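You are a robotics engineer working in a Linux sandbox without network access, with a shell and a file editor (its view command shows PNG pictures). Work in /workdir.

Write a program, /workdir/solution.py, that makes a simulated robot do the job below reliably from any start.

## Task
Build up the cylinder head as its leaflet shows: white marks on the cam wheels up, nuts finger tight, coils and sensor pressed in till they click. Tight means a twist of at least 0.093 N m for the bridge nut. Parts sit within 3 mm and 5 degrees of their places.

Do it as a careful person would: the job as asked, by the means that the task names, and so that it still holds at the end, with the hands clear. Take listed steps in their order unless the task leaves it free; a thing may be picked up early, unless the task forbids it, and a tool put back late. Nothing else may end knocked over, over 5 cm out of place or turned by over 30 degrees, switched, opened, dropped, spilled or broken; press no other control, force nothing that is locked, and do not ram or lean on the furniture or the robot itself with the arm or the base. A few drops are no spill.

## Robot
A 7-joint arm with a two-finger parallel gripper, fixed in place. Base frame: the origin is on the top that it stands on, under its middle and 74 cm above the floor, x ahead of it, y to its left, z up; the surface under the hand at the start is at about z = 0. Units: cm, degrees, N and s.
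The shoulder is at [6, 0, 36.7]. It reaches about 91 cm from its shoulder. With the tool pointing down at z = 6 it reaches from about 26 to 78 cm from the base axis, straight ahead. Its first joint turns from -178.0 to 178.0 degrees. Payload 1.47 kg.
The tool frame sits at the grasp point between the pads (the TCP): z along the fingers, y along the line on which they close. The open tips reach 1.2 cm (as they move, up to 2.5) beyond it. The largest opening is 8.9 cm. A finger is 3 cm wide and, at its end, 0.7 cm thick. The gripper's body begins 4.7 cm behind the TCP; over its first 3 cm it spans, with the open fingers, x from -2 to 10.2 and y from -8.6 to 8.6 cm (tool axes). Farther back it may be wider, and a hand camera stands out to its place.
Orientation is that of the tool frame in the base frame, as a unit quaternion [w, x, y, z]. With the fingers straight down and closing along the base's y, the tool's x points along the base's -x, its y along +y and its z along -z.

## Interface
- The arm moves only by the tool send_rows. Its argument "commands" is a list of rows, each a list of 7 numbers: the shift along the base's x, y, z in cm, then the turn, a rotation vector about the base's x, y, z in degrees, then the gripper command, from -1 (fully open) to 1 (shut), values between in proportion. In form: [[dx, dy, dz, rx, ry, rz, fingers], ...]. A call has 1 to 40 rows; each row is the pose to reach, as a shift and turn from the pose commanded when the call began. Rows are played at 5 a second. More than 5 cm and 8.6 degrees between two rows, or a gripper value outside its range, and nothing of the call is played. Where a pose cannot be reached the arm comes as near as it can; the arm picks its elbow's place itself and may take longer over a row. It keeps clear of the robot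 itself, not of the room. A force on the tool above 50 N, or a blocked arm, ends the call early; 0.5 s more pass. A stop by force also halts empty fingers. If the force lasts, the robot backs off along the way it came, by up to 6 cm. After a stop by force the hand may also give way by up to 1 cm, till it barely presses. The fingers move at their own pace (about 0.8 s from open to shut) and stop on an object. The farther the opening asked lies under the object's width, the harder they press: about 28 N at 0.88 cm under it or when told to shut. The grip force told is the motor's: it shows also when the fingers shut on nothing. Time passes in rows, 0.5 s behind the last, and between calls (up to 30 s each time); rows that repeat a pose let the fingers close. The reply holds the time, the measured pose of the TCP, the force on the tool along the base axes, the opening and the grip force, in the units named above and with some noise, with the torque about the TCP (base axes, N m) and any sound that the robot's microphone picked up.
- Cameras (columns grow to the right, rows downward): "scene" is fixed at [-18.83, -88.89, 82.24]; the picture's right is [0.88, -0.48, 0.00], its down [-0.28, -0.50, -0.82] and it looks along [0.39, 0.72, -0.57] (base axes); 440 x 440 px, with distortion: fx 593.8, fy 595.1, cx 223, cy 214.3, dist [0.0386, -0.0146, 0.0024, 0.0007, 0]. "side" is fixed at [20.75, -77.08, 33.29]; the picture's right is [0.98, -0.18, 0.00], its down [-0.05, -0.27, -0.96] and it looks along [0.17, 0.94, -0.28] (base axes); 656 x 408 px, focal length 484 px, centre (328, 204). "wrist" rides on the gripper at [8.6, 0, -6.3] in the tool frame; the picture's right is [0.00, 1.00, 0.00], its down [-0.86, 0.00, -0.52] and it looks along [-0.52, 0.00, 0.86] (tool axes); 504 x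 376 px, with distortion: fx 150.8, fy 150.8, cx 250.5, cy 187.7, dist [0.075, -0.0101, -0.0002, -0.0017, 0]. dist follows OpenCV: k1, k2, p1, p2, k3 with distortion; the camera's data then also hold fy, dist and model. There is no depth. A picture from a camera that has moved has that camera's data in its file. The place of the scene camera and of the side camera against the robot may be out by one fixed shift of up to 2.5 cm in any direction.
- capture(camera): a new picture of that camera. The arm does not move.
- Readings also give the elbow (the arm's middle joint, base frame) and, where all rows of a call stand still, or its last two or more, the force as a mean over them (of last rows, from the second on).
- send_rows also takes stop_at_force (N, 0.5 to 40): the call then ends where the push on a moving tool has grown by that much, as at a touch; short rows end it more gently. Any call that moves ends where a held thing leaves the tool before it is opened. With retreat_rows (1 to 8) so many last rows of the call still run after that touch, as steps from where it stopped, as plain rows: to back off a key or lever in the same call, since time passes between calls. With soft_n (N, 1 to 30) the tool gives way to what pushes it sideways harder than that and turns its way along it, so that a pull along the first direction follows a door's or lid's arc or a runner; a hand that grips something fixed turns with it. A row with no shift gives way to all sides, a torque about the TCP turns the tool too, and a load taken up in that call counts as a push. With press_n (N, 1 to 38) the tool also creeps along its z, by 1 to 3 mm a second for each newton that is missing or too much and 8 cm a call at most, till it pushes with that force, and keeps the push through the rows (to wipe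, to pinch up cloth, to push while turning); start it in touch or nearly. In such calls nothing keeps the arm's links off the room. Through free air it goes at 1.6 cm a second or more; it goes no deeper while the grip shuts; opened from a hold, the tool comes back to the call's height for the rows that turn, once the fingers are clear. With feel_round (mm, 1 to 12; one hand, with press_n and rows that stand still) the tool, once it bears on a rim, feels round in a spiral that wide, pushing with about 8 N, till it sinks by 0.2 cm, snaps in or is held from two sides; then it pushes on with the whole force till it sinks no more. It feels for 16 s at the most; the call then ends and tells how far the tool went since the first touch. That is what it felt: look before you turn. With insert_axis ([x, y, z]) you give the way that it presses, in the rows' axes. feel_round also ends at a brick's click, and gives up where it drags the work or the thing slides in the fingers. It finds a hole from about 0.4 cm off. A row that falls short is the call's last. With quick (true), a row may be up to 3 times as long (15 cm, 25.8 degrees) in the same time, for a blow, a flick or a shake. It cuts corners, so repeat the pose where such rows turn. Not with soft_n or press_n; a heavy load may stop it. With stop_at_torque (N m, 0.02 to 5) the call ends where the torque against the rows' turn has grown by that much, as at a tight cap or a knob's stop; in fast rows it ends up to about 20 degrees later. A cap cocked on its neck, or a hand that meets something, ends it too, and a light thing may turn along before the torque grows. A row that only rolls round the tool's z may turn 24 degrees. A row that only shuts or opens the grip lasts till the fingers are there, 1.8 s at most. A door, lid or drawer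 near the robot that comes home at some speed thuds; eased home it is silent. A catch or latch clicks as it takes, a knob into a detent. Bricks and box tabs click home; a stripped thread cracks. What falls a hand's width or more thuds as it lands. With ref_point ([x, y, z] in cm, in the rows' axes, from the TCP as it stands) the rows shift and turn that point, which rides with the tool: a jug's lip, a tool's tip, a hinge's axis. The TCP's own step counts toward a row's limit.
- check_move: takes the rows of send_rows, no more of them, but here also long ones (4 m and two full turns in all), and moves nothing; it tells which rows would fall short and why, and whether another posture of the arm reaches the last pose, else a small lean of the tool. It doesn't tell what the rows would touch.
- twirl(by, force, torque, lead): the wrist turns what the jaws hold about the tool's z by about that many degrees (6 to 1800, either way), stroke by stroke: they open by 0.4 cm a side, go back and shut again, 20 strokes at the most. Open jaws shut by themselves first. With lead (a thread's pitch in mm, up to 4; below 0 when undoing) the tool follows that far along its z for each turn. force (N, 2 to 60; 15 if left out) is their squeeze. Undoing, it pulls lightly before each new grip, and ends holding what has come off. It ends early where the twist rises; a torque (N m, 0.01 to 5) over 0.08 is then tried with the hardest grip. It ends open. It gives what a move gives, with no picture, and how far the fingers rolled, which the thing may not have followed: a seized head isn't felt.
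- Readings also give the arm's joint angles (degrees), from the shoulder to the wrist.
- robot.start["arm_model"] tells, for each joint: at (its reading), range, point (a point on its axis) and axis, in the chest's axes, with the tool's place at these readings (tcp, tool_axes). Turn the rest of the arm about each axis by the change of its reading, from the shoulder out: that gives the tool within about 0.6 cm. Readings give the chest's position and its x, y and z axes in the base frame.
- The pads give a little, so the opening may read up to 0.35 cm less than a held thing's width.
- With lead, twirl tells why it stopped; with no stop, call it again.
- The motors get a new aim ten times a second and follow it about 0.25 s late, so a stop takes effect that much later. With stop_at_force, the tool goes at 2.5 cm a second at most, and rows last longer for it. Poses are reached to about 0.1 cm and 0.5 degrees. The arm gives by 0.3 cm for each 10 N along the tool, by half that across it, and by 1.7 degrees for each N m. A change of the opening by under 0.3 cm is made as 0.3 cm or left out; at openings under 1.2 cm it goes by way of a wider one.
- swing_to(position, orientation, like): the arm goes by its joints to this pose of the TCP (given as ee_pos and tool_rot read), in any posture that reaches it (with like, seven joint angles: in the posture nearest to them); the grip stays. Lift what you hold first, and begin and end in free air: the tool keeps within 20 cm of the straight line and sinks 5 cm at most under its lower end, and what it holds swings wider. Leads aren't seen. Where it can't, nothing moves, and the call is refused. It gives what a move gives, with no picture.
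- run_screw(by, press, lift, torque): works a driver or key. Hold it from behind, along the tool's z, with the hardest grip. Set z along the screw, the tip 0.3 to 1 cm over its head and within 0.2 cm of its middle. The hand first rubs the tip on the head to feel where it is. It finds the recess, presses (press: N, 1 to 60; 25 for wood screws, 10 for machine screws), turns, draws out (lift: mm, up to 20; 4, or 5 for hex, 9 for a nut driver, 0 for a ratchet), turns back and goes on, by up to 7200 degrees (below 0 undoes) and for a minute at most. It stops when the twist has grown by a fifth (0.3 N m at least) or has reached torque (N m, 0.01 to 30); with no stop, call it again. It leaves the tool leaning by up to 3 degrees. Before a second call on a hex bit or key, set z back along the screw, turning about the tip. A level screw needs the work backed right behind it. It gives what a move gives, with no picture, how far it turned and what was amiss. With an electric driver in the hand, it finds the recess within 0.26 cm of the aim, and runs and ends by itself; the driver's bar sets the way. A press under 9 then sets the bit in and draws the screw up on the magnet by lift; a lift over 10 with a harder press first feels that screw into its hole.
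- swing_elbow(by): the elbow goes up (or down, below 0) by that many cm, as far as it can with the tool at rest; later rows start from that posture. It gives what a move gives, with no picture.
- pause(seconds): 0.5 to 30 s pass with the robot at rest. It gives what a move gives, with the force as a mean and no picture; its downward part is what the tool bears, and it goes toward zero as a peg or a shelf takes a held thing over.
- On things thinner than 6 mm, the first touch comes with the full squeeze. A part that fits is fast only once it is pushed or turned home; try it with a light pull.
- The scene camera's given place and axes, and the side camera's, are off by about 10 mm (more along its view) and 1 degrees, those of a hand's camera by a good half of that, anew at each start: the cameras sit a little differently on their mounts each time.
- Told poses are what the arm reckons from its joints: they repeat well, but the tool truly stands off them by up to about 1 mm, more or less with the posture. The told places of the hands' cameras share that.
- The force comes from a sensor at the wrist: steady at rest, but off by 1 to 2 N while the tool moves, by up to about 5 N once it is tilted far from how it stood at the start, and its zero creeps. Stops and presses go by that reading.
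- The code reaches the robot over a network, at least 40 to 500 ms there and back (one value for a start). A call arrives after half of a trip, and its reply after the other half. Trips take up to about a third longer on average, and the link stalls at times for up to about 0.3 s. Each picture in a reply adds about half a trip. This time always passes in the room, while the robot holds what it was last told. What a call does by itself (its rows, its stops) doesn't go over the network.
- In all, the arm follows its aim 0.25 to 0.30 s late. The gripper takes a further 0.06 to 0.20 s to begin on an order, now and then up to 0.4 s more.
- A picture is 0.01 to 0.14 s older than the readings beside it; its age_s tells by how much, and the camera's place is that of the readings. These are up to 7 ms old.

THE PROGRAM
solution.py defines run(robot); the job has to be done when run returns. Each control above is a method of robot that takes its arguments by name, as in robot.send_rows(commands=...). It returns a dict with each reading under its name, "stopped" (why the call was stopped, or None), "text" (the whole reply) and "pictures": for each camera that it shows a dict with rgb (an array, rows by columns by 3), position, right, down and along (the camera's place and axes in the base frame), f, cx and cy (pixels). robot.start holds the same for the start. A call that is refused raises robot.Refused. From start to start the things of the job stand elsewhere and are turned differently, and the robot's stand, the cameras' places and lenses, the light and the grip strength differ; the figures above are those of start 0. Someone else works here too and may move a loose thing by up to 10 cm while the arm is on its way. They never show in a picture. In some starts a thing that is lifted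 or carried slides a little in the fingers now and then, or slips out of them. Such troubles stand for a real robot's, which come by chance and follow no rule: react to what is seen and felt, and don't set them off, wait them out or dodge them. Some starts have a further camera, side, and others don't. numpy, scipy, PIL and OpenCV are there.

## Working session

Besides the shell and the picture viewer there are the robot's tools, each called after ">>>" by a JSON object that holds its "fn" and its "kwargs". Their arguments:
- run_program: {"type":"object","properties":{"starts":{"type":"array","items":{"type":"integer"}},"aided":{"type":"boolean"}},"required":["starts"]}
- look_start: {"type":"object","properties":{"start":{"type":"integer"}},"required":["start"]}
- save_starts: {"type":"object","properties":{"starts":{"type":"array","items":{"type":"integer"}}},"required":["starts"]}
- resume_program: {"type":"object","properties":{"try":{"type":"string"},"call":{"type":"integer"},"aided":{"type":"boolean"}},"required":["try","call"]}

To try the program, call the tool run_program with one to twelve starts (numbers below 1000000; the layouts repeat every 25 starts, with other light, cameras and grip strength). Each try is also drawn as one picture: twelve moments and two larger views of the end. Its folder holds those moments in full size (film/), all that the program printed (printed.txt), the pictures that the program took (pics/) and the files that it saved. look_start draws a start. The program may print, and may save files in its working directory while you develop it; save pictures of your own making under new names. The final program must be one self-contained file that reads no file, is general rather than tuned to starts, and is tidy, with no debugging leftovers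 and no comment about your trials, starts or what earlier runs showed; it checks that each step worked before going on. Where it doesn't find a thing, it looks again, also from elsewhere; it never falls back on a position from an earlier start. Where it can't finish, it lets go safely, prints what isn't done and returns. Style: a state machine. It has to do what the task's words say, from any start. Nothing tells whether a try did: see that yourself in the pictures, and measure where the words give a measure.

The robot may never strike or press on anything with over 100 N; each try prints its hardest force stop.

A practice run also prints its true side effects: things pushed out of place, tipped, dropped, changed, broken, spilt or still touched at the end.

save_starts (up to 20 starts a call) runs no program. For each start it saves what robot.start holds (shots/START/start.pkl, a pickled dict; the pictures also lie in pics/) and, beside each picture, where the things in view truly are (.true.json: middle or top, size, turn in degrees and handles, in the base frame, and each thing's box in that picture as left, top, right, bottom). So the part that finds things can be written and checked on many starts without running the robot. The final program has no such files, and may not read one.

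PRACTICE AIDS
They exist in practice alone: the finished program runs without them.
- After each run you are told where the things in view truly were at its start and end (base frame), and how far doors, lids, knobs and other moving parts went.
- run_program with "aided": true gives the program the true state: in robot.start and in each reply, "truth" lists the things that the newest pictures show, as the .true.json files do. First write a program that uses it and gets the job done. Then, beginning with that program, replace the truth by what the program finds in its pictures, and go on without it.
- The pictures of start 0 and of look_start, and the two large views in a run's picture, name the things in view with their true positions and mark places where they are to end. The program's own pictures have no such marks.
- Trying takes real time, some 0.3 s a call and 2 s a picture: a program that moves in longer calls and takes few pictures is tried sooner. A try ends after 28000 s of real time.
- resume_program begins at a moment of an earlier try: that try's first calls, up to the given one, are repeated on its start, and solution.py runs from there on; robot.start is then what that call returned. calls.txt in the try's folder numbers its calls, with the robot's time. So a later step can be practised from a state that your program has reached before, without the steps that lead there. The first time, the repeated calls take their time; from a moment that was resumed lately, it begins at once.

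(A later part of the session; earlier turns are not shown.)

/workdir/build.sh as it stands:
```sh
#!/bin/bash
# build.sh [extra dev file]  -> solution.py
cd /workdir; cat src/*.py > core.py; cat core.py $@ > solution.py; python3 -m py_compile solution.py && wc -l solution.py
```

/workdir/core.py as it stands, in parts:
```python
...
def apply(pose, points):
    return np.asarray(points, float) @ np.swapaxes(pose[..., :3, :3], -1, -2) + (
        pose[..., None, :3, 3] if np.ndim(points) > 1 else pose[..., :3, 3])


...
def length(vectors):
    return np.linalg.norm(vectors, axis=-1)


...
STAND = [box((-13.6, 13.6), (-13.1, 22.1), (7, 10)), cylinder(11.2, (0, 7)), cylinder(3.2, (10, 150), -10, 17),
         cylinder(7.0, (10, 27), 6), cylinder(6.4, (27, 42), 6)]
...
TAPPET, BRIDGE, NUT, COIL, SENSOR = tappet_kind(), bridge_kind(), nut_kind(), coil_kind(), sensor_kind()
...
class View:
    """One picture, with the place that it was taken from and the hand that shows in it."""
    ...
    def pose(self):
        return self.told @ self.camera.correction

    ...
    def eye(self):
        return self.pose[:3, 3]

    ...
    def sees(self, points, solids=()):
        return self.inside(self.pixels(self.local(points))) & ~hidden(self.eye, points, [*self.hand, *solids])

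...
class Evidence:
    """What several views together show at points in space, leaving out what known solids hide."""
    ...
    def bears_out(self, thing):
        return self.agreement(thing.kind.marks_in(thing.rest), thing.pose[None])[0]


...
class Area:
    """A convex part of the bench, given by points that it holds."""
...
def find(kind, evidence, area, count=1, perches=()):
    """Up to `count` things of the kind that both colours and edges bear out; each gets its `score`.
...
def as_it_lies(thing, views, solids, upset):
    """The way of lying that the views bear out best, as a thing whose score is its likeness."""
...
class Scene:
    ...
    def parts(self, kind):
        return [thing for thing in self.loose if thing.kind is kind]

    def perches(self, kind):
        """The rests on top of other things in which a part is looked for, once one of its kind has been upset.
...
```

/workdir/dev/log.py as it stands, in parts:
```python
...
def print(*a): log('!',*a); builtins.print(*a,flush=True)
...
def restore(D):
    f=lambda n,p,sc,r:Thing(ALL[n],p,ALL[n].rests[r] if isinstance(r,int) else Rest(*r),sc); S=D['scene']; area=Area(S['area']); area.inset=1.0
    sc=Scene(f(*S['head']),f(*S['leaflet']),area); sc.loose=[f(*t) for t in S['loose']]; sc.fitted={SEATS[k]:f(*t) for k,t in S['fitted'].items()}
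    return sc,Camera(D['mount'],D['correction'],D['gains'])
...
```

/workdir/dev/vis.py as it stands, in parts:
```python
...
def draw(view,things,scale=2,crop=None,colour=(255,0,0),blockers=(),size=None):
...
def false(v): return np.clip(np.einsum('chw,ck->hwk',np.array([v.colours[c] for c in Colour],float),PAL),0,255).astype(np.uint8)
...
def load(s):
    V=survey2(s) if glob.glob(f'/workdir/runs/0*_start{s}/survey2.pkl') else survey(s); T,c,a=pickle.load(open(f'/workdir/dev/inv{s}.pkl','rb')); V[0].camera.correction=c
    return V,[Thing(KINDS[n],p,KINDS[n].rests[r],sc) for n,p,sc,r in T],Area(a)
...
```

```bash
cd /workdir && cat dev/log.py | head -90; grep -n -A45 "^class View" src/40_view.py; ls runs/052_start331/*.pkl | head -30; grep -n "capture" runs/051_start331/calls.txt | tail -130 | awk '{printf "%s ", $1}'; tail -3 runs/051_start331/calls.txt
```

```text
import pickle, time, os, copy
def fmt(a):
    if isinstance(a,np.ndarray): return '['+' '.join(f'{x:.2f}' if abs(x)<20 else f'{x:.1f}' for x in a.ravel())+']'
    return f'{a:.2f}' if isinstance(a,(float,np.floating)) else str(a)
import builtins, resource
def log(*a):
    with open('log.txt','a') as f: builtins.print(*map(fmt,a),file=f)
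def print(*a): log('!',*a); builtins.print(*a,flush=True)
def log_trouble(e):
    import traceback
    if not isinstance(e,Setback): log(traceback.format_exc())
def log_tail(job): return ' '.join(l for l in job.arm.robot.last['text'].split('\n') if 'rolled' in l)[:150]
def log_truth(job,thing):
    T=[t for t in job.arm.robot.truth if thing.kind.name.split()[-1] in t['name'] and 'board' not in t['name'] and 'rack' not in t['name'] and 'tray' not in t['name'] and not (thing.kind is BRIDGE and 'nut' in t['name']) and not('camshaft' in t['name'] and thing.kind.name!=t['name'])]
    if not T: return ''
    mid=thing.middle if thing.kind is not HEAD else apply(thing.pose,[1.7,0,6.25])
    t=min(T,key=lambda t:length(t['centre']-mid)); return 'T'+fmt(t['centre']-mid)+f"t{t.get('tilt')}"
def log_tilt(thing):
    T=[t for t in Counting.me.truth if t['name']==thing.kind.name]; return f"tilt{T[0].get('tilt')}" if T else ''
def log_views(job,tag,views): pickle.dump(snapshot(job,views=[pack(v) for v in views],seat=SEATS.index(job.seat),truth=job.arm.robot.truth),open(f'{tag}{job.arm.robot.n}.pkl','wb'))
def log_examined(job,thing,seen,views):
    log('  examined',seen.kind.name,len(views),'tilt',angle_between(seen.pose[:3,2],Z),'score',seen.score,seen.middle,log_truth(job,seen))
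    pickle.dump(snapshot(job,views=[pack(v) for v in views],far=[pack(v) for v in job.quest.views[:8]],kind=thing.kind.name,pose=thing.pose,seen=seen.pose),open(f'exam{job.arm.robot.n}.pkl','wb'))
class Counting:
    def __init__(s,robot): Counting.me=s; s.r=robot; s.n=0; s.t=0; s.pics=0; s.Refused=robot.Refused; s.start=robot.start; s.last=robot.start; s.truth=[]; s.truths={}
    def __getattr__(s,name):
        def f(**kw):
            try: r=getattr(s.r,name)(**kw)
            except s.Refused as e: log('    refused',name,str(e)[:170]); raise
            s.n+=1; s.t=r.get('time_s',s.t)
            if 'ee_pos' in r: s.last=r
            if name=='capture' and r.get('truth'):
                s.truth=r['truth']; s.truth=s.truth['things'] if isinstance(s.truth,dict) and 'things' in s.truth else s.truth
                with open('truth.pkl','ab') as g: pickle.dump((s.n,s.truth),g)
            if 'heard' in r.get('text',''): log('   ',[l for l in r['text'].split('\n') if 'heard' in l],name,s.n)
            if re.search('left the|limit|block',r.get('stopped') or '') or r.get('stopped') and not kw.get('stop_at_force') and not kw.get('feel_round') and name!='twirl': log('    stopped',name,s.n,r['stopped'][:150],np.array(r.get('ee_pos')),r.get('finger_gap'))
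            if name=='check_move' and r.get('would fall short'): log('    check_move:',r['text'][:260].replace('\n',' '))
            return r
        return f
def pack(v): return dict(rgb=v.rgb,told=v.told,focal=v.focal,centre=v.centre,lens=v.lens,gap=v.gap)
_init=View.__init__
def _view(s,picture,camera,gap): _init(s,picture,camera,gap); s.gap=gap
View.__init__=_view
def things_of(sc): 
    f=lambda t:(t.kind.name,t.pose,t.score,(t.rest.pose,t.rest.slack,t.rest.enclosed) if t.rest else 0)
    return dict(head=f(sc.head),leaflet=f(sc.leaflet),loose=[f(t) for t in sc.loose],fitted={SEATS.index(s):f(t) for s,t in sc.fitted.items()},area=sc.area.hull.points[sc.area.hull.vertices])
def snapshot(job,**more):
    c=job.arm.camera; return dict(scene=things_of(job.scene),mount=c.mount,correction=c.correction,gains=c.gains,opening=job.arm.opening,**more)
def log_state(job,state):
    r=job.arm.robot; log(f'{state.name} #{r.n} t{r.t:.0f} cpu{time.process_time():.0f} m{resource.getrusage(0).ru_maxrss//1024}')
    if state is State.CHOOSE: pickle.dump(snapshot(job,quest=job.quest and (job.quest.kind.name,job.quest.spot,job.quest.rounds)),open(f'state{r.n}.pkl','wb'))
def log_scene(job,views):
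    sc=job.scene; log('  scene',len(views),' '.join(f"{k.name[:3]}:{min([t.score for t in sc.parts(k)]+[1]):.2f}"+(f'(-{sc.missing(k)})' if sc.missing(k) else '') for k in STOCK))
    pickle.dump(snapshot(job,views=[pack(v) for v in views]),open(f'views{job.arm.robot.n}.pkl','wb'))
def log_plan(job):
    p=job.plan; lean=lambda T:round(angle_between(T[:3,2],-Z))
    if isinstance(p,Push): log('  plan push',p.thing.kind.name,p.thing.middle,p.contact,p.stroke,lean(p.visit.tool),p.visit.tool[2,3],'top'*int(p.by_top)); return
    log('  plan',SEATS.index(job.seat),p.thing.kind.name,p.thing.middle,f'STAGE t{angle_between(p.stage.pose[:3,2],Z):.0f} h{p.stage.height}' if p.stage else '',p.cost,'w',p.grip.width,'lean',lean(p.start.way(p.grip).tool),lean(p.end.way(p.grip).tool))
def log_hand(job,view,tag):
    kind=job.plan.thing.kind; frame=view.tool@shift(z=1.5); out=[]; prior=view.tool@inverse(job.grip.tool)
    out=[fit_edges(Thing(kind,prior),[view],[0.05,0.05,0,0,0,0],frame)]
    if tag=='now':
        p=seen_in_fingers(Thing(kind,prior),view).pose
        if not np.allclose(p,prior): out+=['SLID',apply(p,kind.middle)-apply(prior,kind.middle),turn_between(prior,p)]
    log('  hand',tag,job.arm.robot.n,*out,job.arm.gap,log_truth(job,Thing(kind,prior)))
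    pickle.dump(snapshot(job,kind=kind.name,grip=job.grip.tool,width=job.grip.width,gap=job.arm.gap),open(f'hand{job.arm.robot.n}.pkl','wb'))
ALL={k.name:k for k in (HEAD,LEAFLET,*STOCK)}
def restore(D):
    f=lambda n,p,sc,r:Thing(ALL[n],p,ALL[n].rests[r] if isinstance(r,int) else Rest(*r),sc); S=D['scene']; area=Area(S['area']); area.inset=1.0
    sc=Scene(f(*S['head']),f(*S['leaflet']),area); sc.loose=[f(*t) for t in S['loose']]; sc.fitted={SEATS[k]:f(*t) for k,t in S['fitted'].items()}
    return sc,Camera(D['mount'],D['correction'],D['gains'])
RESUME=None
def run(robot):
    robot=Counting(robot)
    if RESUME is None: return guarded(Job(robot),State.SURVEY)
    D=pickle.load(open(RESUME,'rb')); robot.n=int(RESUME.split('state')[-1][:-4])
    robot.start=dict(robot.r.pause(seconds=.5)); robot.start['pictures']=robot.r.capture(camera='wrist')['pictures']; robot.n+=2
    job=Job(robot); job.scene,job.arm.camera=restore(D); job.arm.opening=D['opening']; q=D.get('quest'); job.quest=Quest(ALL[q[0]],q[1]) if q else None; job.scene.upset|={ALL[q[0]]} if q else set()
    guarded(job,State.CHOOSE)
def guarded(job,state):
    try: job.run(state)
    except Exception:
        import traceback; log(traceback.format_exc()); raise
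75:class View:
76-    """One picture, with the place that it was taken from and the hand that shows in it."""
77-
78-    def __init__(self, picture, camera, gap):
79-        self.camera, self.rgb, self.told = camera, np.asarray(picture["rgb"]), camera_pose(picture)
80-        self.focal = np.array([picture["f"], picture.get("fy", picture["f"])])
81-        self.centre = np.array([picture["cx"], picture["cy"]])
82-        self.lens = np.array(picture.get("dist", np.zeros(5)), float)
83-        self.tool = self.told @ inverse(camera.mount)
84-        self.hand = placed(finger_solids(round(gap, 1)) + PALM[:1], self.tool)
85-
86-    @property
87-    def pose(self):
88-        return self.told @ self.camera.correction
89-
90-    @property
91-    def eye(self):
92-        return self.pose[:3, 3]
93-
94-    def local(self, points):
95-        return (points - self.eye) @ self.pose[:3, :3]
96-
97-    def pixels(self, local):
98-        """Where points of the camera's frame show; those out of its sight land far outside the picture."""
99-        x, y = np.moveaxis(local[..., :2] / np.maximum(local[..., 2:], 1e-3), -1, 0)
100-        k1, k2, p1, p2, k3 = self.lens
101-        square = np.minimum(x * x + y * y, 4.5)
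102-        radial = 1 + square * (k1 + square * (k2 + square * k3))
103-        bent = [x * radial + 2 * p1 * x * y + p2 * (square + 2 * x * x), y * radial + 2 * p2 * x * y + p1 * (square + 2 * y * y)]
104-        return np.where(square[..., None] < 4.5, np.stack(bent, -1) * self.focal + self.centre, -99.0)
105-
106-    def inside(self, pixels, border=2):
107-        return ((pixels >= border) & (pixels < np.array(self.rgb.shape[1::-1]) - 1 - border)).all(-1)
108-
109-    def sees(self, points, solids=()):
110-        return self.inside(self.pixels(self.local(points))) & ~hidden(self.eye, points, [*self.hand, *solids])
111-
112-    @cached_property
113-    def colours(self):
114-        return colour_maps(self.rgb, self.camera.gains)
115-
116-    def depths(self, solids):
117-        """For every second pixel, how far away the nearest of the solids is."""
118-        rays = pixel_rays(*(tuple(v) for v in (self.rgb.shape[:2], self.focal, self.centre, self.lens))) @ self.pose[:3, :3].T
119-        depths = np.full(len(rays), np.inf)
120-        for solid in solids:
runs/052_start331/check156.pkl
runs/052_start331/check219.pkl
runs/052_start331/check2321.pkl
runs/052_start331/check2593.pkl
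runs/052_start331/check2778.pkl
runs/052_start331/check2915.pkl
runs/052_start331/check3003.pkl
runs/052_start331/check327.pkl
runs/052_start331/check434.pkl
runs/052_start331/check627.pkl
runs/052_start331/check745.pkl
runs/052_start331/exam1007.pkl
runs/052_start331/exam1080.pkl
runs/052_start331/exam1153.pkl
runs/052_start331/exam1226.pkl
runs/052_start331/exam1299.pkl
runs/052_start331/exam1401.pkl
runs/052_start331/exam1577.pkl
runs/052_start331/exam1649.pkl
runs/052_start331/exam1774.pkl
runs/052_start331/exam2691.pkl
runs/052_start331/exam564.pkl
runs/052_start331/exam861.pkl
runs/052_start331/exam934.pkl
runs/052_start331/hand108.pkl
runs/052_start331/hand113.pkl
runs/052_start331/hand118.pkl
runs/052_start331/hand122.pkl
runs/052_start331/hand1318.pkl
runs/052_start331/hand1323.pkl
588:588 596:596 603:603 607:607 617:617 622:622 627:627 631:631 643:643 649:649 653:653 663:663 668:668 674:674 688:688 691:691 694:694 697:697 700:700 706:706 716:716 726:726 734:734 742:742 749:749 752:752 755:755 758:758 761:761 764:764 767:767 770:770 773:773 776:776 779:779 783:783 788:788 794:794 801:801 804:804 807:807 810:810 813:813 816:816 819:819 823:823 830:830 840:840 848:848 855:855 858:858 862:862 865:865 868:868 871:871 874:874 877:877 880:880 883:883 886:886 891:891 894:894 898:898 904:904 907:907 911:911 914:914 917:917 923:923 933:933 944:944 954:954 965:965 973:973 976:976 979:979 982:982 985:985 988:988 991:991 995:995 1002:1002 1012:1012 1021:1021 1029:1029 1032:1032 1036:1036 1039:1039 1043:1043 1046:1046 1049:1049 1052:1052 1055:1055 1058:1058 1061:1061 1064:1064 1067:1067 1072:1072 1078:1078 1086:1086 1095:1095 1098:1098 1102:1102 1105:1105 1108:1108 1111:1111 1114:1114 1117:1117 1120:1120 1123:1123 1126:1126 1131:1131 1134:1134 1138:1138 1145:1145 1155:1155 1163:1163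 1166:1166 1169:1169 1172:1172 1176:1176 1179:1179 1182:1182 1185:1185 1188:1188 1191:1191 1194:1194 1197:1197 1200:1200 1205:1205 1204 1710.3 s pause
1205 1710.3 s capture
1206 1727.8 s send_rows
```

```bash
cd /workdir && cat dev/pm.py; cat runs/051_start331/pics/980_wrist.json | head -c 900; echo; ls runs/051_start331/pics/*.png | sed 's/.*\///' | sort -n | tr '\n' ' ' | tail -c 2600; grep -n -A22 "^def tappet_kind" src/30_things.py;  grep -n -A26 "^def head_kind" src/30_things.py; sed -n 20,60p src/20_robot.py; ls runs/052_start331/state*.pkl | sed 's/.*state//' | sort -n | head -20 | tr '\n' ' '; ls runs/052_start337/state*.pkl | sed 's/.*state//' | sort -n | tr '\n' ' '
```

```text
import sys,cv2,numpy as np,json
d=sys.argv[1]; ims=[]
for n in sys.argv[2:]:
    im=cv2.imread(f'/workdir/runs/{d}/pics/{int(n):03d}_wrist.png'); j=json.load(open(f'/workdir/runs/{d}/pics/{int(n):03d}_wrist.json'))
    cv2.putText(im,f"{n} {np.round(j['position'],1)}",(5,370),0,0.5,(0,255,255),1); ims.append(im)
ims+=[np.zeros_like(ims[0])]*(-len(ims)%3)
cv2.imwrite('/workdir/v/pm.png',np.vstack([np.hstack(ims[i:i+3]) for i in range(0,len(ims),3)]))
{"position": [-0.73, 31.8, 11.64], "right": [-0.7077, 0.7065, -0.0036], "down": [0.6035, 0.607, 0.517], "along": [0.3675, 0.3636, -0.856], "f": 150.8, "cx": 250.5, "cy": 187.7, "fy": 150.8, "dist": [0.075, -0.0101, -0.0002, -0.0017, 0], "model": "radial", "age_s": 0.049}
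t.png 286_wrist.png 291_wrist.png 296_wrist.png 300_wrist.png 313_wrist.png 321_wrist.png 329_wrist.png 338_wrist.png 342_wrist.png 353_wrist.png 358_wrist.png 364_wrist.png 368_wrist.png 381_wrist.png 386_wrist.png 390_wrist.png 401_wrist.png 406_wrist.png 410_wrist.png 414_wrist.png 427_wrist.png 434_wrist.png 442_wrist.png 450_wrist.png 454_wrist.png 464_wrist.png 470_wrist.png 475_wrist.png 479_wrist.png 491_wrist.png 496_wrist.png 501_wrist.png 511_wrist.png 516_wrist.png 521_wrist.png 525_wrist.png 538_wrist.png 545_wrist.png 554_wrist.png 562_wrist.png 566_wrist.png 576_wrist.png 581_wrist.png 591_wrist.png 594_wrist.png 597_wrist.png 600_wrist.png 604_wrist.png 611_wrist.png 620_wrist.png 628_wrist.png 636_wrist.png 645_wrist.png 652_wrist.png 656_wrist.png 666_wrist.png 672_wrist.png 677_wrist.png 681_wrist.png 693_wrist.png 699_wrist.png 703_wrist.png 714_wrist.png 719_wrist.png 725_wrist.png 739_wrist.png 742_wrist.png 746_wrist.png 749_wrist.png 752_wrist.png 758_wrist.png 768_wrist.png 779_wrist.png 787_wrist.png 795_wrist.png 802_wrist.png 805_wrist.png 808_wrist.png 811_wrist.png 814_wrist.png 817_wrist.png 820_wrist.png 824_wrist.png 827_wrist.png 830_wrist.png 833_wrist.png 837_wrist.png 842_wrist.png 848_wrist.png 855_wrist.png 858_wrist.png 861_wrist.png 864_wrist.png 868_wrist.png 871_wrist.png 874_wrist.png 878_wrist.png 885_wrist.png 895_wrist.png 904_wrist.png 911_wrist.png 914_wrist.png 918_wrist.png 921_wrist.png 924_wrist.png 927_wrist.png 930_wrist.png 933_wrist.png 936_wrist.png 939_wrist.png 942_wrist.png 947_wrist.png 950_wrist.png 955_wrist.png 961_wrist.png 964_wrist.png 968_wrist.png 971_wrist.png 974_wrist.png 980_wrist.png 991_wrist.png 1002_wrist.png 1012_wrist.png 1023_wrist.png 1032_wrist.png 1035_wrist.png 1038_wrist.png 1041_wrist.png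 1044_wrist.png 1047_wrist.png 1050_wrist.png 1054_wrist.png 1061_wrist.png 1071_wrist.png 1081_wrist.png 1089_wrist.png 1092_wrist.png 1096_wrist.png 1099_wrist.png 1103_wrist.png 1106_wrist.png 1109_wrist.png 1112_wrist.png 1115_wrist.png 1118_wrist.png 1121_wrist.png 1124_wrist.png 1127_wrist.png 1132_wrist.png 1139_wrist.png 1147_wrist.png 1156_wrist.png 1159_wrist.png 1163_wrist.png 1166_wrist.png 1169_wrist.png 1172_wrist.png 1175_wrist.png 1178_wrist.png 1181_wrist.png 1184_wrist.png 1187_wrist.png 1193_wrist.png 1196_wrist.png 1200_wrist.png 1207_wrist.png 1217_wrist.png 1225_wrist.png 1228_wrist.png 1231_wrist.png 1234_wrist.png 1238_wrist.png 1241_wrist.png 1245_wrist.png 1248_wrist.png 1251_wrist.png 1254_wrist.png 1257_wrist.png 1260_wrist.png 1263_wrist.png 1268_wrist.png 168:def tappet_kind():
169-    body = cylinder(1.4, (0, 2.6))
170-    marks = [Mark(Colour.GREY, np.r_[lattice(0, 0, 2.6), ring(0.95, 2.6, 6)]), Mark(Colour.GREY, ring(2.1, 2.6), False)]
171-    rests, upsets = [Rest(shift()), Rest(shift(z=1.0), enclosed=1.5)], [Rest(lying(1.4)), Rest(flipped(2.6))]
172-    rims = [circle(1.39, 2.67), circle(1.15, 2.67), circle(1.36, 0.05), circle(1.17, 0)]
173-    return Kind("tappet", [body], rims, marks, 0.5, rests, upsets, [cylinder(1.4, (0.1, 2.5))])
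174-
175-
176-def camshaft_kind(name, colour):
177-    """Its frame: x along the shaft from the wheel to the tail, z toward the white mark."""
178-    lobes = [-4.0, -0.25, 4.4, 8.25]
179-    faces = (-12.05, -11.05)
180-    wheel, bolt, white_mark = rod(3.1, faces), rod(0.85, (-12.7, -12)), box((-12.17, -10.93), BOTH * 0.34, (1.9, 3.33))
181-    holes = [rod(0.42, (x, x), 0, -1.93).at(turn(X, angle)) for x in faces for angle in np.arange(0.0, 360, 72)]
182-    detail = Kind("cam wheel", [rod(2.95, faces), white_mark, bolt], [white_mark, *holes],
183-                  [Mark(Colour.GREY, lattice([-12.15, -10.95], 0, [2.3, 2.7, 3.1]), share=0.6)], 0.4)
184-    shaft = ([rod(1.6, BOTH * 0.15 + x) for x in (-8.9, -6.1)] + [rod(1.5, BOTH * 0.65 + x) for x in lobes]
185-             + [rod(1.18, (-8.9, -6.1)), rod(1.18, (10.55, 12.7)), rod(1.02, (-11.1, 10.6))])
186-    noses = [rod(0.85, BOTH * 0.65 + x, 1.35 * side) for x, side in zip(lobes, (1, 1, -1, -1))]
187-    marks = [Mark(colour, apply(shift(-11.55) @ turn(Y, 90.0), np.roll(ring(2.3, 0, 10), -2, 0))),
188-             Mark(Colour.GREY, lattice(spread(-8, 12, 2))),
189-             Mark(Colour.GREY, np.r_[lattice([-2.1, 2.1, 6.3, 11], BOTH * 2.2), lattice(14.2, [-1, 0, 1])], False)]
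190-    rests = [Rest(shift(z=2.3) @ turn(Y, 4.5), (0.3, 10, 2)), Rest(shift(z=4.0), (0.3, 10, 2)),
120:def head_kind():
121-    deck = box((-10.55, 10.55), (-7.85, 7.85), (0, 7))
122-    walls = [box(BOTH + end * 9.57, ys, (7, 9.6)) for end in BOTH for ys in ((-7.75, -5.43), (-3, 3), (5.43, 7.75))]
123-    saddles = [box(BOTH + end * 9.57, (-7, 7), (7, 8.4)) for end in BOTH]
124-    studs = [cylinder(0.37, (9.6, z), x, y) for x, y, z in STUDS]
125-    boss = cylinder(1.6, (4.5, BOSS[2]), BOSS[0])
126-    flanks = [box((-11, 11), (-7.85, 7.85), (0, 6.6)), box((-7.5, 7.5), (-9.6, 9.6), (1.5, 5.5))]
127-    holes = ([circle(1.43, z, x, y) for x, y, z in BORES] + [circle(1.05, z, x, y) for x, y, z in WELLS]
128-             + [circle(radius, 7, 0, y) for y in BOTH * 6.45 for radius in (1.07, 0.6)]
129-             + [circle(radius, BOSS[2], BOSS[0]) for radius in (1.6, 0.93)])
130-    marks = [Mark(Colour.GREY, np.r_[lattice(0, 0, 4), frame_points(9.3, 6.5, 4, 5)]),
131-             Mark(Colour.GREY, np.r_[frame_points(12.5, 10.5, 7, 6), frame_points(6, 4, 12, 6)], False),
132-             Mark(Colour.GREY, np.r_[frame_points(9.6, 7, 6.5, 4), lattice(BOTH * 9.6, [-6.6, 0, 6.6], 9)]),
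133-             Mark(Colour.GREY, lattice([12.3, 13.5], BOTH * 0.6, 7.5))]
134-    return Kind("cylinder head", [deck, *walls, *saddles, *studs, boss, *flanks], walls + studs + holes, marks, 1.5)
135-
136-
137-def leaflet_kind():
138-    """Its frame: origin at the middle of its foot, x toward the reader."""
139-    lean = shift(z=0.6) @ turn(Y, -30.0)
140-    sheet = box((0, 0), BOTH * 21.05, (0, 30.05)).at(lean)
141-    marks = [Mark(Colour.WHITE, apply(lean, lattice(0, [0, -18, -9, 9, 18], [2, 14, 27]))),
142-             Mark(Colour.BENCH, np.r_[lattice(2.5, spread(-20, 20, 5)), lattice([-2, -6], BOTH * 24)]),
143-             Mark(Colour.WHITE, apply(lean, lattice(0, spread(-19.5, 19.5, 5), 1.2)))]
144-    solids = [box((-2, 0), BOTH * 21.05, (0, 30.05)).at(lean), box((-20, 0), BOTH * 21, (0, 0.6)),
145-              box((-20, -5), BOTH * 21, (0, 9)), box((-20, -10.5), BOTH * 21, (9, 18))]
146-    return Kind("leaflet", solids, [sheet], marks, 2.0)
    return box((-150, 150), (-150, 150), (-5, height))


BENCH = layer(0.0)
STAND = [box((-13.6, 13.6), (-13.1, 22.1), (7, 10)), cylinder(11.2, (0, 7)), cylinder(3.2, (10, 150), -10, 17),
         cylinder(7.0, (10, 27), 6), cylinder(6.4, (27, 42), 6)]

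# Balls (x, y, z, radius) on the links, by the number of the joint that carries them.
LINK_BALLS = {
    1: [(0, 0, 0, 5.6), (0, 5, 0, 5.6), (0, 9, 0, 5.4)],
    2: [(0, 9.5, 5, 4.8), (0, 9, 11.5, 4.8), (0, 4.5, 12, 4.8), (0, 0, 12, 4.8), (0, 0, 18, 4.8), (1.5, 0, 24, 5)],
    4: [(0, 0, 0, 5.2), (0, -4, 0, 5), (0, -8, 0, 4.8), (-4, -8, 1, 4.4), (-7.75, -7, 3, 4.4), (-7.75, -3, 6, 4.4),
        (-7.75, 0, 10, 4.4), (-7.75, 0, 16, 4.4)],
    5: [(0, 0, -13, 4.2), (0, -4, -10, 4.2), (0, -7.5, -6, 4), (0, -8, 0, 4), (0, -4, 0, 4)],
    6: [(0, 0, 0, 4.2), (-4, 0, 0, 4), (-7.6, 0, -0.5, 4), (-7.6, 0, 3, 4), (-7.6, 0, 6.5, 4)],
}


def tip_reach(gap):
    """How far the finger tips stand beyond the TCP at this opening."""
    return float(np.interp(gap, [0, 0.9, 1.8, 3.1, 4.5, 5.6, 6.7, 7.8, 8.9],
                           [2.45, 2.5, 2.53, 2.48, 2.38, 2.2, 1.96, 1.65, 1.23]))


@lru_cache(maxsize=None)
def finger_solids(gap):
    tip, face = tip_reach(gap), gap / 2
    elbow_y, elbow_z = np.interp(gap, [0, 2.2, 8.9], [4.5, 5.3, 7.8]), np.interp(gap, [0, 2.2, 8.9], [-4.9, -5.3, -7.5])
    link = np.array([0, elbow_y - face - 1.2, elbow_z - tip + 4.8])
    one = [box((-1.55, 1.55), (face, face + 0.7), (tip - 4.3, tip)),
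           box((-1.0, 1.0), (face + 0.3, face + 1.3), (tip - 4.3, tip - 1.3)),
           box((-1.3, 1.3), (face, face + 1.9), (tip - 5.6, tip - 4.0)),
           box((-1.1, 1.1), (-0.6, length(link) + 0.9), (-0.8, 0.8)).at(
               shift(0, face + 1.2, tip - 4.8) @ turn(X, np.degrees(np.arctan2(link[2], link[1]))))]
    return one + [solid.at(turn(Z, 180.0)) for solid in one]


PALM = [box((-2.6, 2.6), (-5.3, 5.3), (-10, -4.7)), box((-3.7, 3.7), (-5.3, 5.3), (-16.3, -9.5)),
        box((-5.8, -3.0), (-1.4, 1.4), (-12.7, -8.1))]
CAMERA_BODY = [box((-1.8, 1.8), (-1.6, 1.6), (-2.9, 0.3)).at(CAMERA_MOUNT),
               box((0, 6.5), (-0.6, 0.6), (-0.6, 0.6)).at(shift(3.3, 0, -12.9) @ turn(Y, -37.0))]
88.pkl 156.pkl 219.pkl 266.pkl 327.pkl 372.pkl 434.pkl 483.pkl 500.pkl 516.pkl 564.pkl 627.pkl 681.pkl 781.pkl 809.pkl 829.pkl 861.pkl 881.pkl 902.pkl 934.pkl 90.pkl 134.pkl 179.pkl 226.pkl 272.pkl 317.pkl 362.pkl 415.pkl 441.pkl 458.pkl 476.pkl 478.pkl 493.pkl 509.pkl 511.pkl 526.pkl 543.pkl 545.pkl 560.pkl 576.pkl 
```

```bash
cd /workdir && ./build.sh dev/log.py >/dev/null; cd dev && sed -n 60,90p vis.py; cat > t331.py <<'EOF'
from vis import *
import os
from PIL import Image
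D=pickle.load(open('../runs/052_start331/state483.pkl','rb')); sc,cam=restore(D)
def pic(run,n,cam,gap=8.9):
    j=json.load(open(f'../runs/{run}/pics/{n:03d}_wrist.json')); j['rgb']=np.array(Image.open(f'../runs/{run}/pics/{n:03d}_wrist.png').convert('RGB')); return View(j,cam,gap)
N=sorted(int(os.path.basename(f).split('_')[0]) for f in glob.glob('../runs/051_start331/pics/*_wrist.png'))
if __name__=='__main__':
    P=np.array([[2,-38.3,1.4]]); ims=[]
    for n in N:
        if n<560: continue
        v=pic('051_start331',n,cam); s=v.sees(P,STAND)[0]; d=length(v.eye-P[0])
        hit=v.eye+v.pose[:3,2]*(-v.eye[2]/v.pose[2,2])
        print(n,v.eye.round(),'->',hit[:2].round(),'SEES %.0f'%d if s else '',end=' | ')
EOF
python3 t331.py
```

```text
    for d in D['views']:
        p=dict(rgb=d['rgb'],position=d['told'][:3,3],right=d['told'][:3,0],down=d['told'][:3,1],along=d['told'][:3,2],f=d['focal'][0],fy=d['focal'][1],cx=d['centre'][0],cy=d['centre'][1],dist=d['lens'])
        V.append(View(p,cam,d.get('gap',8.9)))
    cam.balance(V[:8]); return V
def survey2(s): return views_from(pickle.load(open(sorted(glob.glob(f'/workdir/runs/0*_start{s}/survey2.pkl'))[-1],'rb')))
def head_truth(s):
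    h=[t for t in truth(s) if t['name']=='cylinder head'][0]; return shift(*h['centre'][:2],0)@turn(Z,h['yaw'])@shift(-1.7)
def restore(D):
    f=lambda n,p,sc,r:Thing(KINDS[n],p,KINDS[n].rests[r] if isinstance(r,int) else Rest(*r),sc); S=D['scene']; area=Area(S['area']); area.inset=1.0
    sc=Scene(f(*S['head']),f(*S['leaflet']),area); sc.loose=[f(*t) for t in S['loose']]; sc.fitted={SEATS[k]:f(*t) for k,t in S['fitted'].items()}
    return sc,Camera(D['mount'],D['correction'],D['gains'])
def unpack(d,cam):
    p=dict(rgb=d['rgb'],position=d['told'][:3,3],right=d['told'][:3,0],down=d['told'][:3,1],along=d['told'][:3,2],f=d['focal'][0],fy=d['focal'][1],cx=d['centre'][0],cy=d['centre'][1],dist=d['lens'])
    return View(p,cam,d.get('gap',8.9))
def captures(run): return [int(l.split()[0]) for l in open(f'/workdir/runs/{run}/calls.txt') if l.split()[-1]=='capture']
def pic(run,n,cam,gap=8.9):
    from PIL import Image
    fs=sorted(glob.glob(f'/workdir/runs/{run}/pics/*_wrist.json'),key=lambda f:int(f.split('/')[-1].split('_')[0]))[1:]
    f=fs[captures(run).index(n)][:-5]
    p=json.load(open(f+'.json')); p['rgb']=np.array(Image.open(f+'.png').convert('RGB')); return View(p,cam,gap)
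def kth(run,k,cam,gap=8.9):
    from PIL import Image
    fs=sorted(glob.glob(f'/workdir/runs/{run}/pics/*_wrist.json'),key=lambda f:int(f.split('/')[-1].split('_')[0]))[1:]
    f=fs[k][:-5]; p=json.load(open(f+'.json')); p['rgb']=np.array(Image.open(f+'.png').convert('RGB')); return View(p,cam,gap)
562 [ 23. -24.  26.] -> [  9. -32.] SEES 36 | 566 [ 23. -24.  13.] -> [ 16. -28.] SEES 28 | 576 [ 23. -24.  10.] -> [ 17. -27.] SEES 27 | 581 [ 23. -24.  20.] -> [ 12. -30.] SEES 32 | 591 [ 47. -14.  29.] -> [ 39. -29.]  | 594 [ 51. -22.  29.] -> [ 34. -22.] SEES 59 | 597 [ 46. -29.  28.] -> [ 37. -14.] SEES 53 | 600 [ 23. -14.  28.] -> [ 41. -14.]  | 604 [ 27. -29.  29.] -> [ 45. -29.]  | 611 [ 27. -32.  12.] -> [ 21. -26.] SEES 28 | 620 [ 20. -30.  10.] -> [ 31. -23.]  | 628 [ 25. -39.  10.] -> [ 19. -28.] SEES 24 | 636 [ 33. -34.  10.] -> [ 27. -23.]  | 645 [ 29. -26.  10.] -> [ 19. -32.] SEES 31 | 652 [ 29. -20.  22.] -> [0. 7.]  | 656 [ 28. -18.   8.] -> [17. -8.]  | 666 [ 26. -17.   5.] -> [ 19. -10.]  | 672 [ 26. -17.  16.] -> [6. 3.]  | 677 [24. 15. 21.] -> [ 25. -24.] SEES 61 | 681 [24. 15. 13.] -> [ 24. -10.]  | 693 [24. 19. 22.] -> [ 25. -21.] SEES 65 | 699 [ 16. -28.  26.] -> [ 36. -33.]  | 703 [ 17. -28.  13.] -> [ 26. -31.]  | 714 [ 17. -29.  10.] -> [ 25. -31.]  | 719 [ 17. -28.  19.] -> [ 31. -32.]  | 725 [  0. -49.   9.] -> [  1. -40.] SEES 14 | 739 [ 15. -43.  29.] -> [ -3. -43.] SEES 30 | 742 [ 15. -31.  29.] -> [ -3. -31.] SEES 31 | 746 [ -7. -36.  29.] -> [  2. -21.] SEES 29 | 749 [ -3. -30.  29.] -> [ 15. -29.] SEES 29 | 752 [ -3. -42.  29.] -> [ 15. -41.] SEES 28 | 758 [  2. -39.  11.] -> [  0. -32.] SEES 10 | 768 [  4. -32.   8.] -> [ -5. -37.] SEES 9 | 779 [ -4. -38.   8.] -> [  5. -32.] SEES 9 | 787 [  2. -45.   8.] -> [  2. -35.] SEES 10 | 795 [  9.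 -39.   8.] -> [  4. -30.] SEES 10 | 802 [ 15. -43.  29.] -> [ -3. -43.] SEES 30 | 805 [ 15. -31.  29.] -> [ -3. -31.] SEES 31 | 808 [ -7. -36.  29.] -> [  2. -21.] SEES 29 | 811 [ -3. -30.  29.] -> [ 15. -29.] SEES 29 | 814 [ -3. -42.  29.] -> [ 15. -41.] SEES 28 | 817 [ -3. -30.  29.] -> [ 15. -29.] SEES 29 | 820 [-11. -28.  29.] -> [  7. -28.] SEES 31 | 824 [  9. -36.  29.] -> [ 18. -21.] SEES 28 | 827 [ 16. -33.  29.] -> [ 25. -18.]  | 830 [ 30. -27.  29.] -> [ 12. -27.] SEES 41 | 833 [ 26. -19.  29.] -> [ 17. -34.] SEES 41 | 837 [ 26. -41.  29.] -> [  8. -41.] SEES 36 | 842 [ 27. -29.  29.] -> [ 45. -29.]  | 848 [  0. -22.  12.] -> [  8. -17.]  | 855 [ -3. -29.  29.] -> [ 15. -29.] SEES 29 | 858 [-10. -28.  29.] -> [  7. -28.] SEES 31 | 861 [ -3. -42.  29.] -> [ 15. -41.] SEES 28 | 864 [  9. -36.  29.] -> [ 18. -21.] SEES 28 | 868 [ 16. -33.  29.] -> [ 25. -18.]  | 871 [ 30. -27.  29.] -> [ 12. -27.] SEES 41 | 874 [ 26. -19.  29.] -> [ 17. -34.] SEES 41 | 878 [ 12. -48.  29.] -> [ 21. -33.] SEES 31 | 885 [  5. -22.  15.] -> [ 5. 13.]  | 895 [-12. -16.  12.] -> [ -4. -21.] SEES 28 | 904 [  2. -20.  12.] -> [ -6. -20.]  | 911 [ 30. -27.  29.] -> [ 12. -27.] SEES 41 | 914 [ 17. -18.  29.] -> [ 26. -34.] SEES 37 | 918 [ 30. -15.  29.] -> [39.  0.]  | 921 [39. -0. 29.] -> [30. 15.]  | 924 [23. 29. 29.] -> [32. 14.] SEES 76 | 927 [-3. 43. 29.] -> [15. 42.]  | 930 [29. 55. 28.] -> [38. 40.]  | 933 [19. 70. 28.] -> [27. 54.]  | 936 [60. 45. 28.] -> [42. 45.]  | 939 [48. 30. 29.] -> [39. 45.]  | 942 [15. 53. 28.] -> [-3. 53.]  | 947 [ 61. -27.  29.] -> [ 44. -28.] SEES 66 | 950 [ 48. -46.  29.] -> [ 39. -31.] SEES 54 | 955 [ -3. -30.  29.] -> [ 15. -29.] SEES 29 | 961 [13. 48. 29.] -> [22. 33.]  | 964 [-0. 48. 29.] -> [-9. 32.]  | 968 [25. 18. 28.] -> [16. 33.]  | 971 [17. 34.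 29.] -> [26. 18.]  | 974 [23. 29. 29.] -> [32. 14.] SEES 76 | 980 [-1. 32. 12.] -> [ 4. 37.]  | 991 [ 6. 31.  8.] -> [-3. 36.]  | 1002 [-1. 38.  8.] -> [-1. 19.]  | 1012 [-12.  29.  12.] -> [-21.  21.]  | 1023 [-24.  19.  15.] -> [-19.   9.]  | 1032 [ -3. -29.  28.] -> [ 15. -29.] SEES 29 | 1035 [ 27. -22.  29.] -> [36. -7.]  | 1038 [ 30. -15.  28.] -> [39.  0.]  | 1041 [36.  7. 28.] -> [27. 22.]  | 1044 [19. 36. 29.] -> [10. 21.]  | 1047 [11. 37. 29.] -> [ 2. 22.]  | 1050 [19. 22. 29.] -> [36. 22.]  | 1054 [13. 48. 29.] -> [22. 33.]  | 1061 [25. -6. 15.] -> [  3. -10.] SEES 42 | 1071 [23. -1. 17.] -> [ 23. -14.] SEES 45 | 1081 [ 22. -12.  12.] -> [33.  3.]  | 1089 [ 48. -46.  29.] -> [ 39. -31.] SEES 54 | 1092 [ 61. -28.  29.] -> [ 44. -28.] SEES 66 | 1096 [ 30. -26.  29.] -> [ 12. -27.] SEES 41 | 1099 [ 17. -18.  28.] -> [ 26. -34.] SEES 37 | 1103 [ 30. -15.  29.] -> [39.  0.]  | 1106 [39. -0. 29.] -> [30. 15.]  | 1109 [23. 29. 29.] -> [32. 14.] SEES 76 | 1112 [-3. 42. 29.] -> [15. 43.]  | 1115 [29. 55. 29.] -> [38. 39.]  | 1118 [18. 70. 29.] -> [27. 54.]  | 1121 [60. 45. 29.] -> [42. 45.]  | 1124 [48. 30. 29.] -> [39. 45.]  | 1127 [15. 53. 29.] -> [-3. 53.]  | 1132 [ -3. -29.  29.] -> [ 15. -29.] SEES 29 | 1139 [-10. -18.  12.] -> [ -1. -18.]  | 1147 [  5. -19.  12.] -> [ -4. -19.]  | 1156 [ 30. -27.  29.] -> [ 12. -27.] SEES 40 | 1159 [ 17. -18.  29.] -> [ 26. -33.] SEES 37 | 1163 [ 30. -15.  28.] -> [39.  0.]  | 1166 [39. -0. 28.] -> [30. 15.]  | 1169 [23. 29. 28.] -> [32. 14.] SEES 76 | 1172 [-3. 42. 29.] -> [15. 42.]  | 1175 [29. 55. 28.] -> [38. 39.]  | 1178 [18. 70. 29.] -> [27. 54.]  | 1181 [60. 45. 29.] -> [42. 45.]  | 1184 [48. 30. 29.] -> [39. 45.]  | 1187 [15. 53. 28.] -> [-3. 53.]  | 1193 [ 61. -27.  29.] -> [ 44. -28.] SEES 66 | 1196 [ 48. -46.  29.] ->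 [ 39. -31.] SEES 54 | 1200 [ -3. -30.  29.] -> [ 15. -29.] SEES 29 | 1207 [38. -2. 13.] -> [ 9. -2.] SEES 52 | 1217 [26. -3. 14.] -> [ 5. -7.]  | 1225 [ 61. -28.  29.] -> [ 44. -28.] SEES 66 | 1228 [ 48. -46.  29.] -> [ 39. -31.] SEES 54 | 1231 [ 30. -27.  28.] -> [ 12. -27.] SEES 40 | 1234 [ 17. -18.  29.] -> [ 26. -33.] SEES 37 | 1238 [ 30. -15.  29.] -> [39.  0.]  | 1241 [39. -0. 29.] -> [30. 15.]  | 1245 [23. 29. 28.] -> [32. 14.] SEES 76 | 1248 [-3. 42. 29.] -> [15. 42.]  | 1251 [29. 55. 29.] -> [38. 39.]  | 1254 [19. 70. 29.] -> [28. 54.]  | 1257 [60. 45. 28.] -> [42. 45.]  | 1260 [48. 30. 29.] -> [39. 46.]  | 1263 [15. 53. 28.] -> [-3. 53.]  | 1268 [ -3. -30.  29.] -> [ 15. -29.] SEES 29 | 
```

```bash
cd /workdir/dev && cat > t331b.py <<'EOF'
from t331 import *
core.log=lambda *a:print(*a)
far=[pic('051_start331',n,cam) for n in (739,742,746,749,752)]
close=[pic('051_start331',n,cam) for n in (758,768,779,787,795)]
for t in sc.parts(TAPPET): print(t.middle)
sc.loose=[t for t in sc.loose if t.kind is not TAPPET]; sc.upset.add(TAPPET)
solids=sc.solids()
f=find(TAPPET,Evidence(far,STAND+solids),Area([[14,-28,0]],18),3,sc.perches(TAPPET))
for t in f: print('far',t.middle,t.score,t.pose[:3,2])
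thing=f[0]
anchor=Area([apply(thing.pose,TAPPET.marks[0].points[0])],2.0)
seen=find(TAPPET,Evidence(close[:1]+far,STAND+solids),anchor,1,sc.perches(TAPPET)) or [thing]
seen=as_it_lies(seen[0],close[:1],solids,True); print(seen.middle,seen.pose[:3,2],seen.score)
seen=as_it_lies(seen,close,solids,True); print(seen.middle,seen.pose[:3,2],seen.score,Evidence(close,STAND+solids).bears_out(seen))
ims=[draw(v,[seen],crop=25,size=300) for v in far+close]
fs=[]
for v in far+close:
    import copy; w=copy.copy(v); w.rgb=false(v); fs.append(draw(w,[seen],crop=25,size=300))
Image.fromarray(np.vstack([np.hstack(ims[:5]),np.hstack(fs[:5]),np.hstack(ims[5:]),np.hstack(fs[5:])])).save('../v/a.png')
EOF
OMP_NUM_THREADS=1 python3 t331b.py
```

```text
[18.53 -8.97  1.3 ]
far [  2.4  -38.25   1.3 ] 0.6328602977811361 [0. 0. 1.]
far [ 6.92 -9.89  2.3 ] 0.3950253801414407 [0. 0. 1.]
far [  5.01 -11.49   2.3 ] 0.3632377298157433 [0. 0. 1.]
  ends 0.06 0.06
[  2.65 -38.37   1.4 ] [0.06 1.   0.  ] 0.3016773798505027
  ends 0.11174821790128737 0.046298727710949894
[  2.26 -38.27   1.4 ] [0.17 0.99 0.  ] 0.2642658438521628 0.6675195851698353
```

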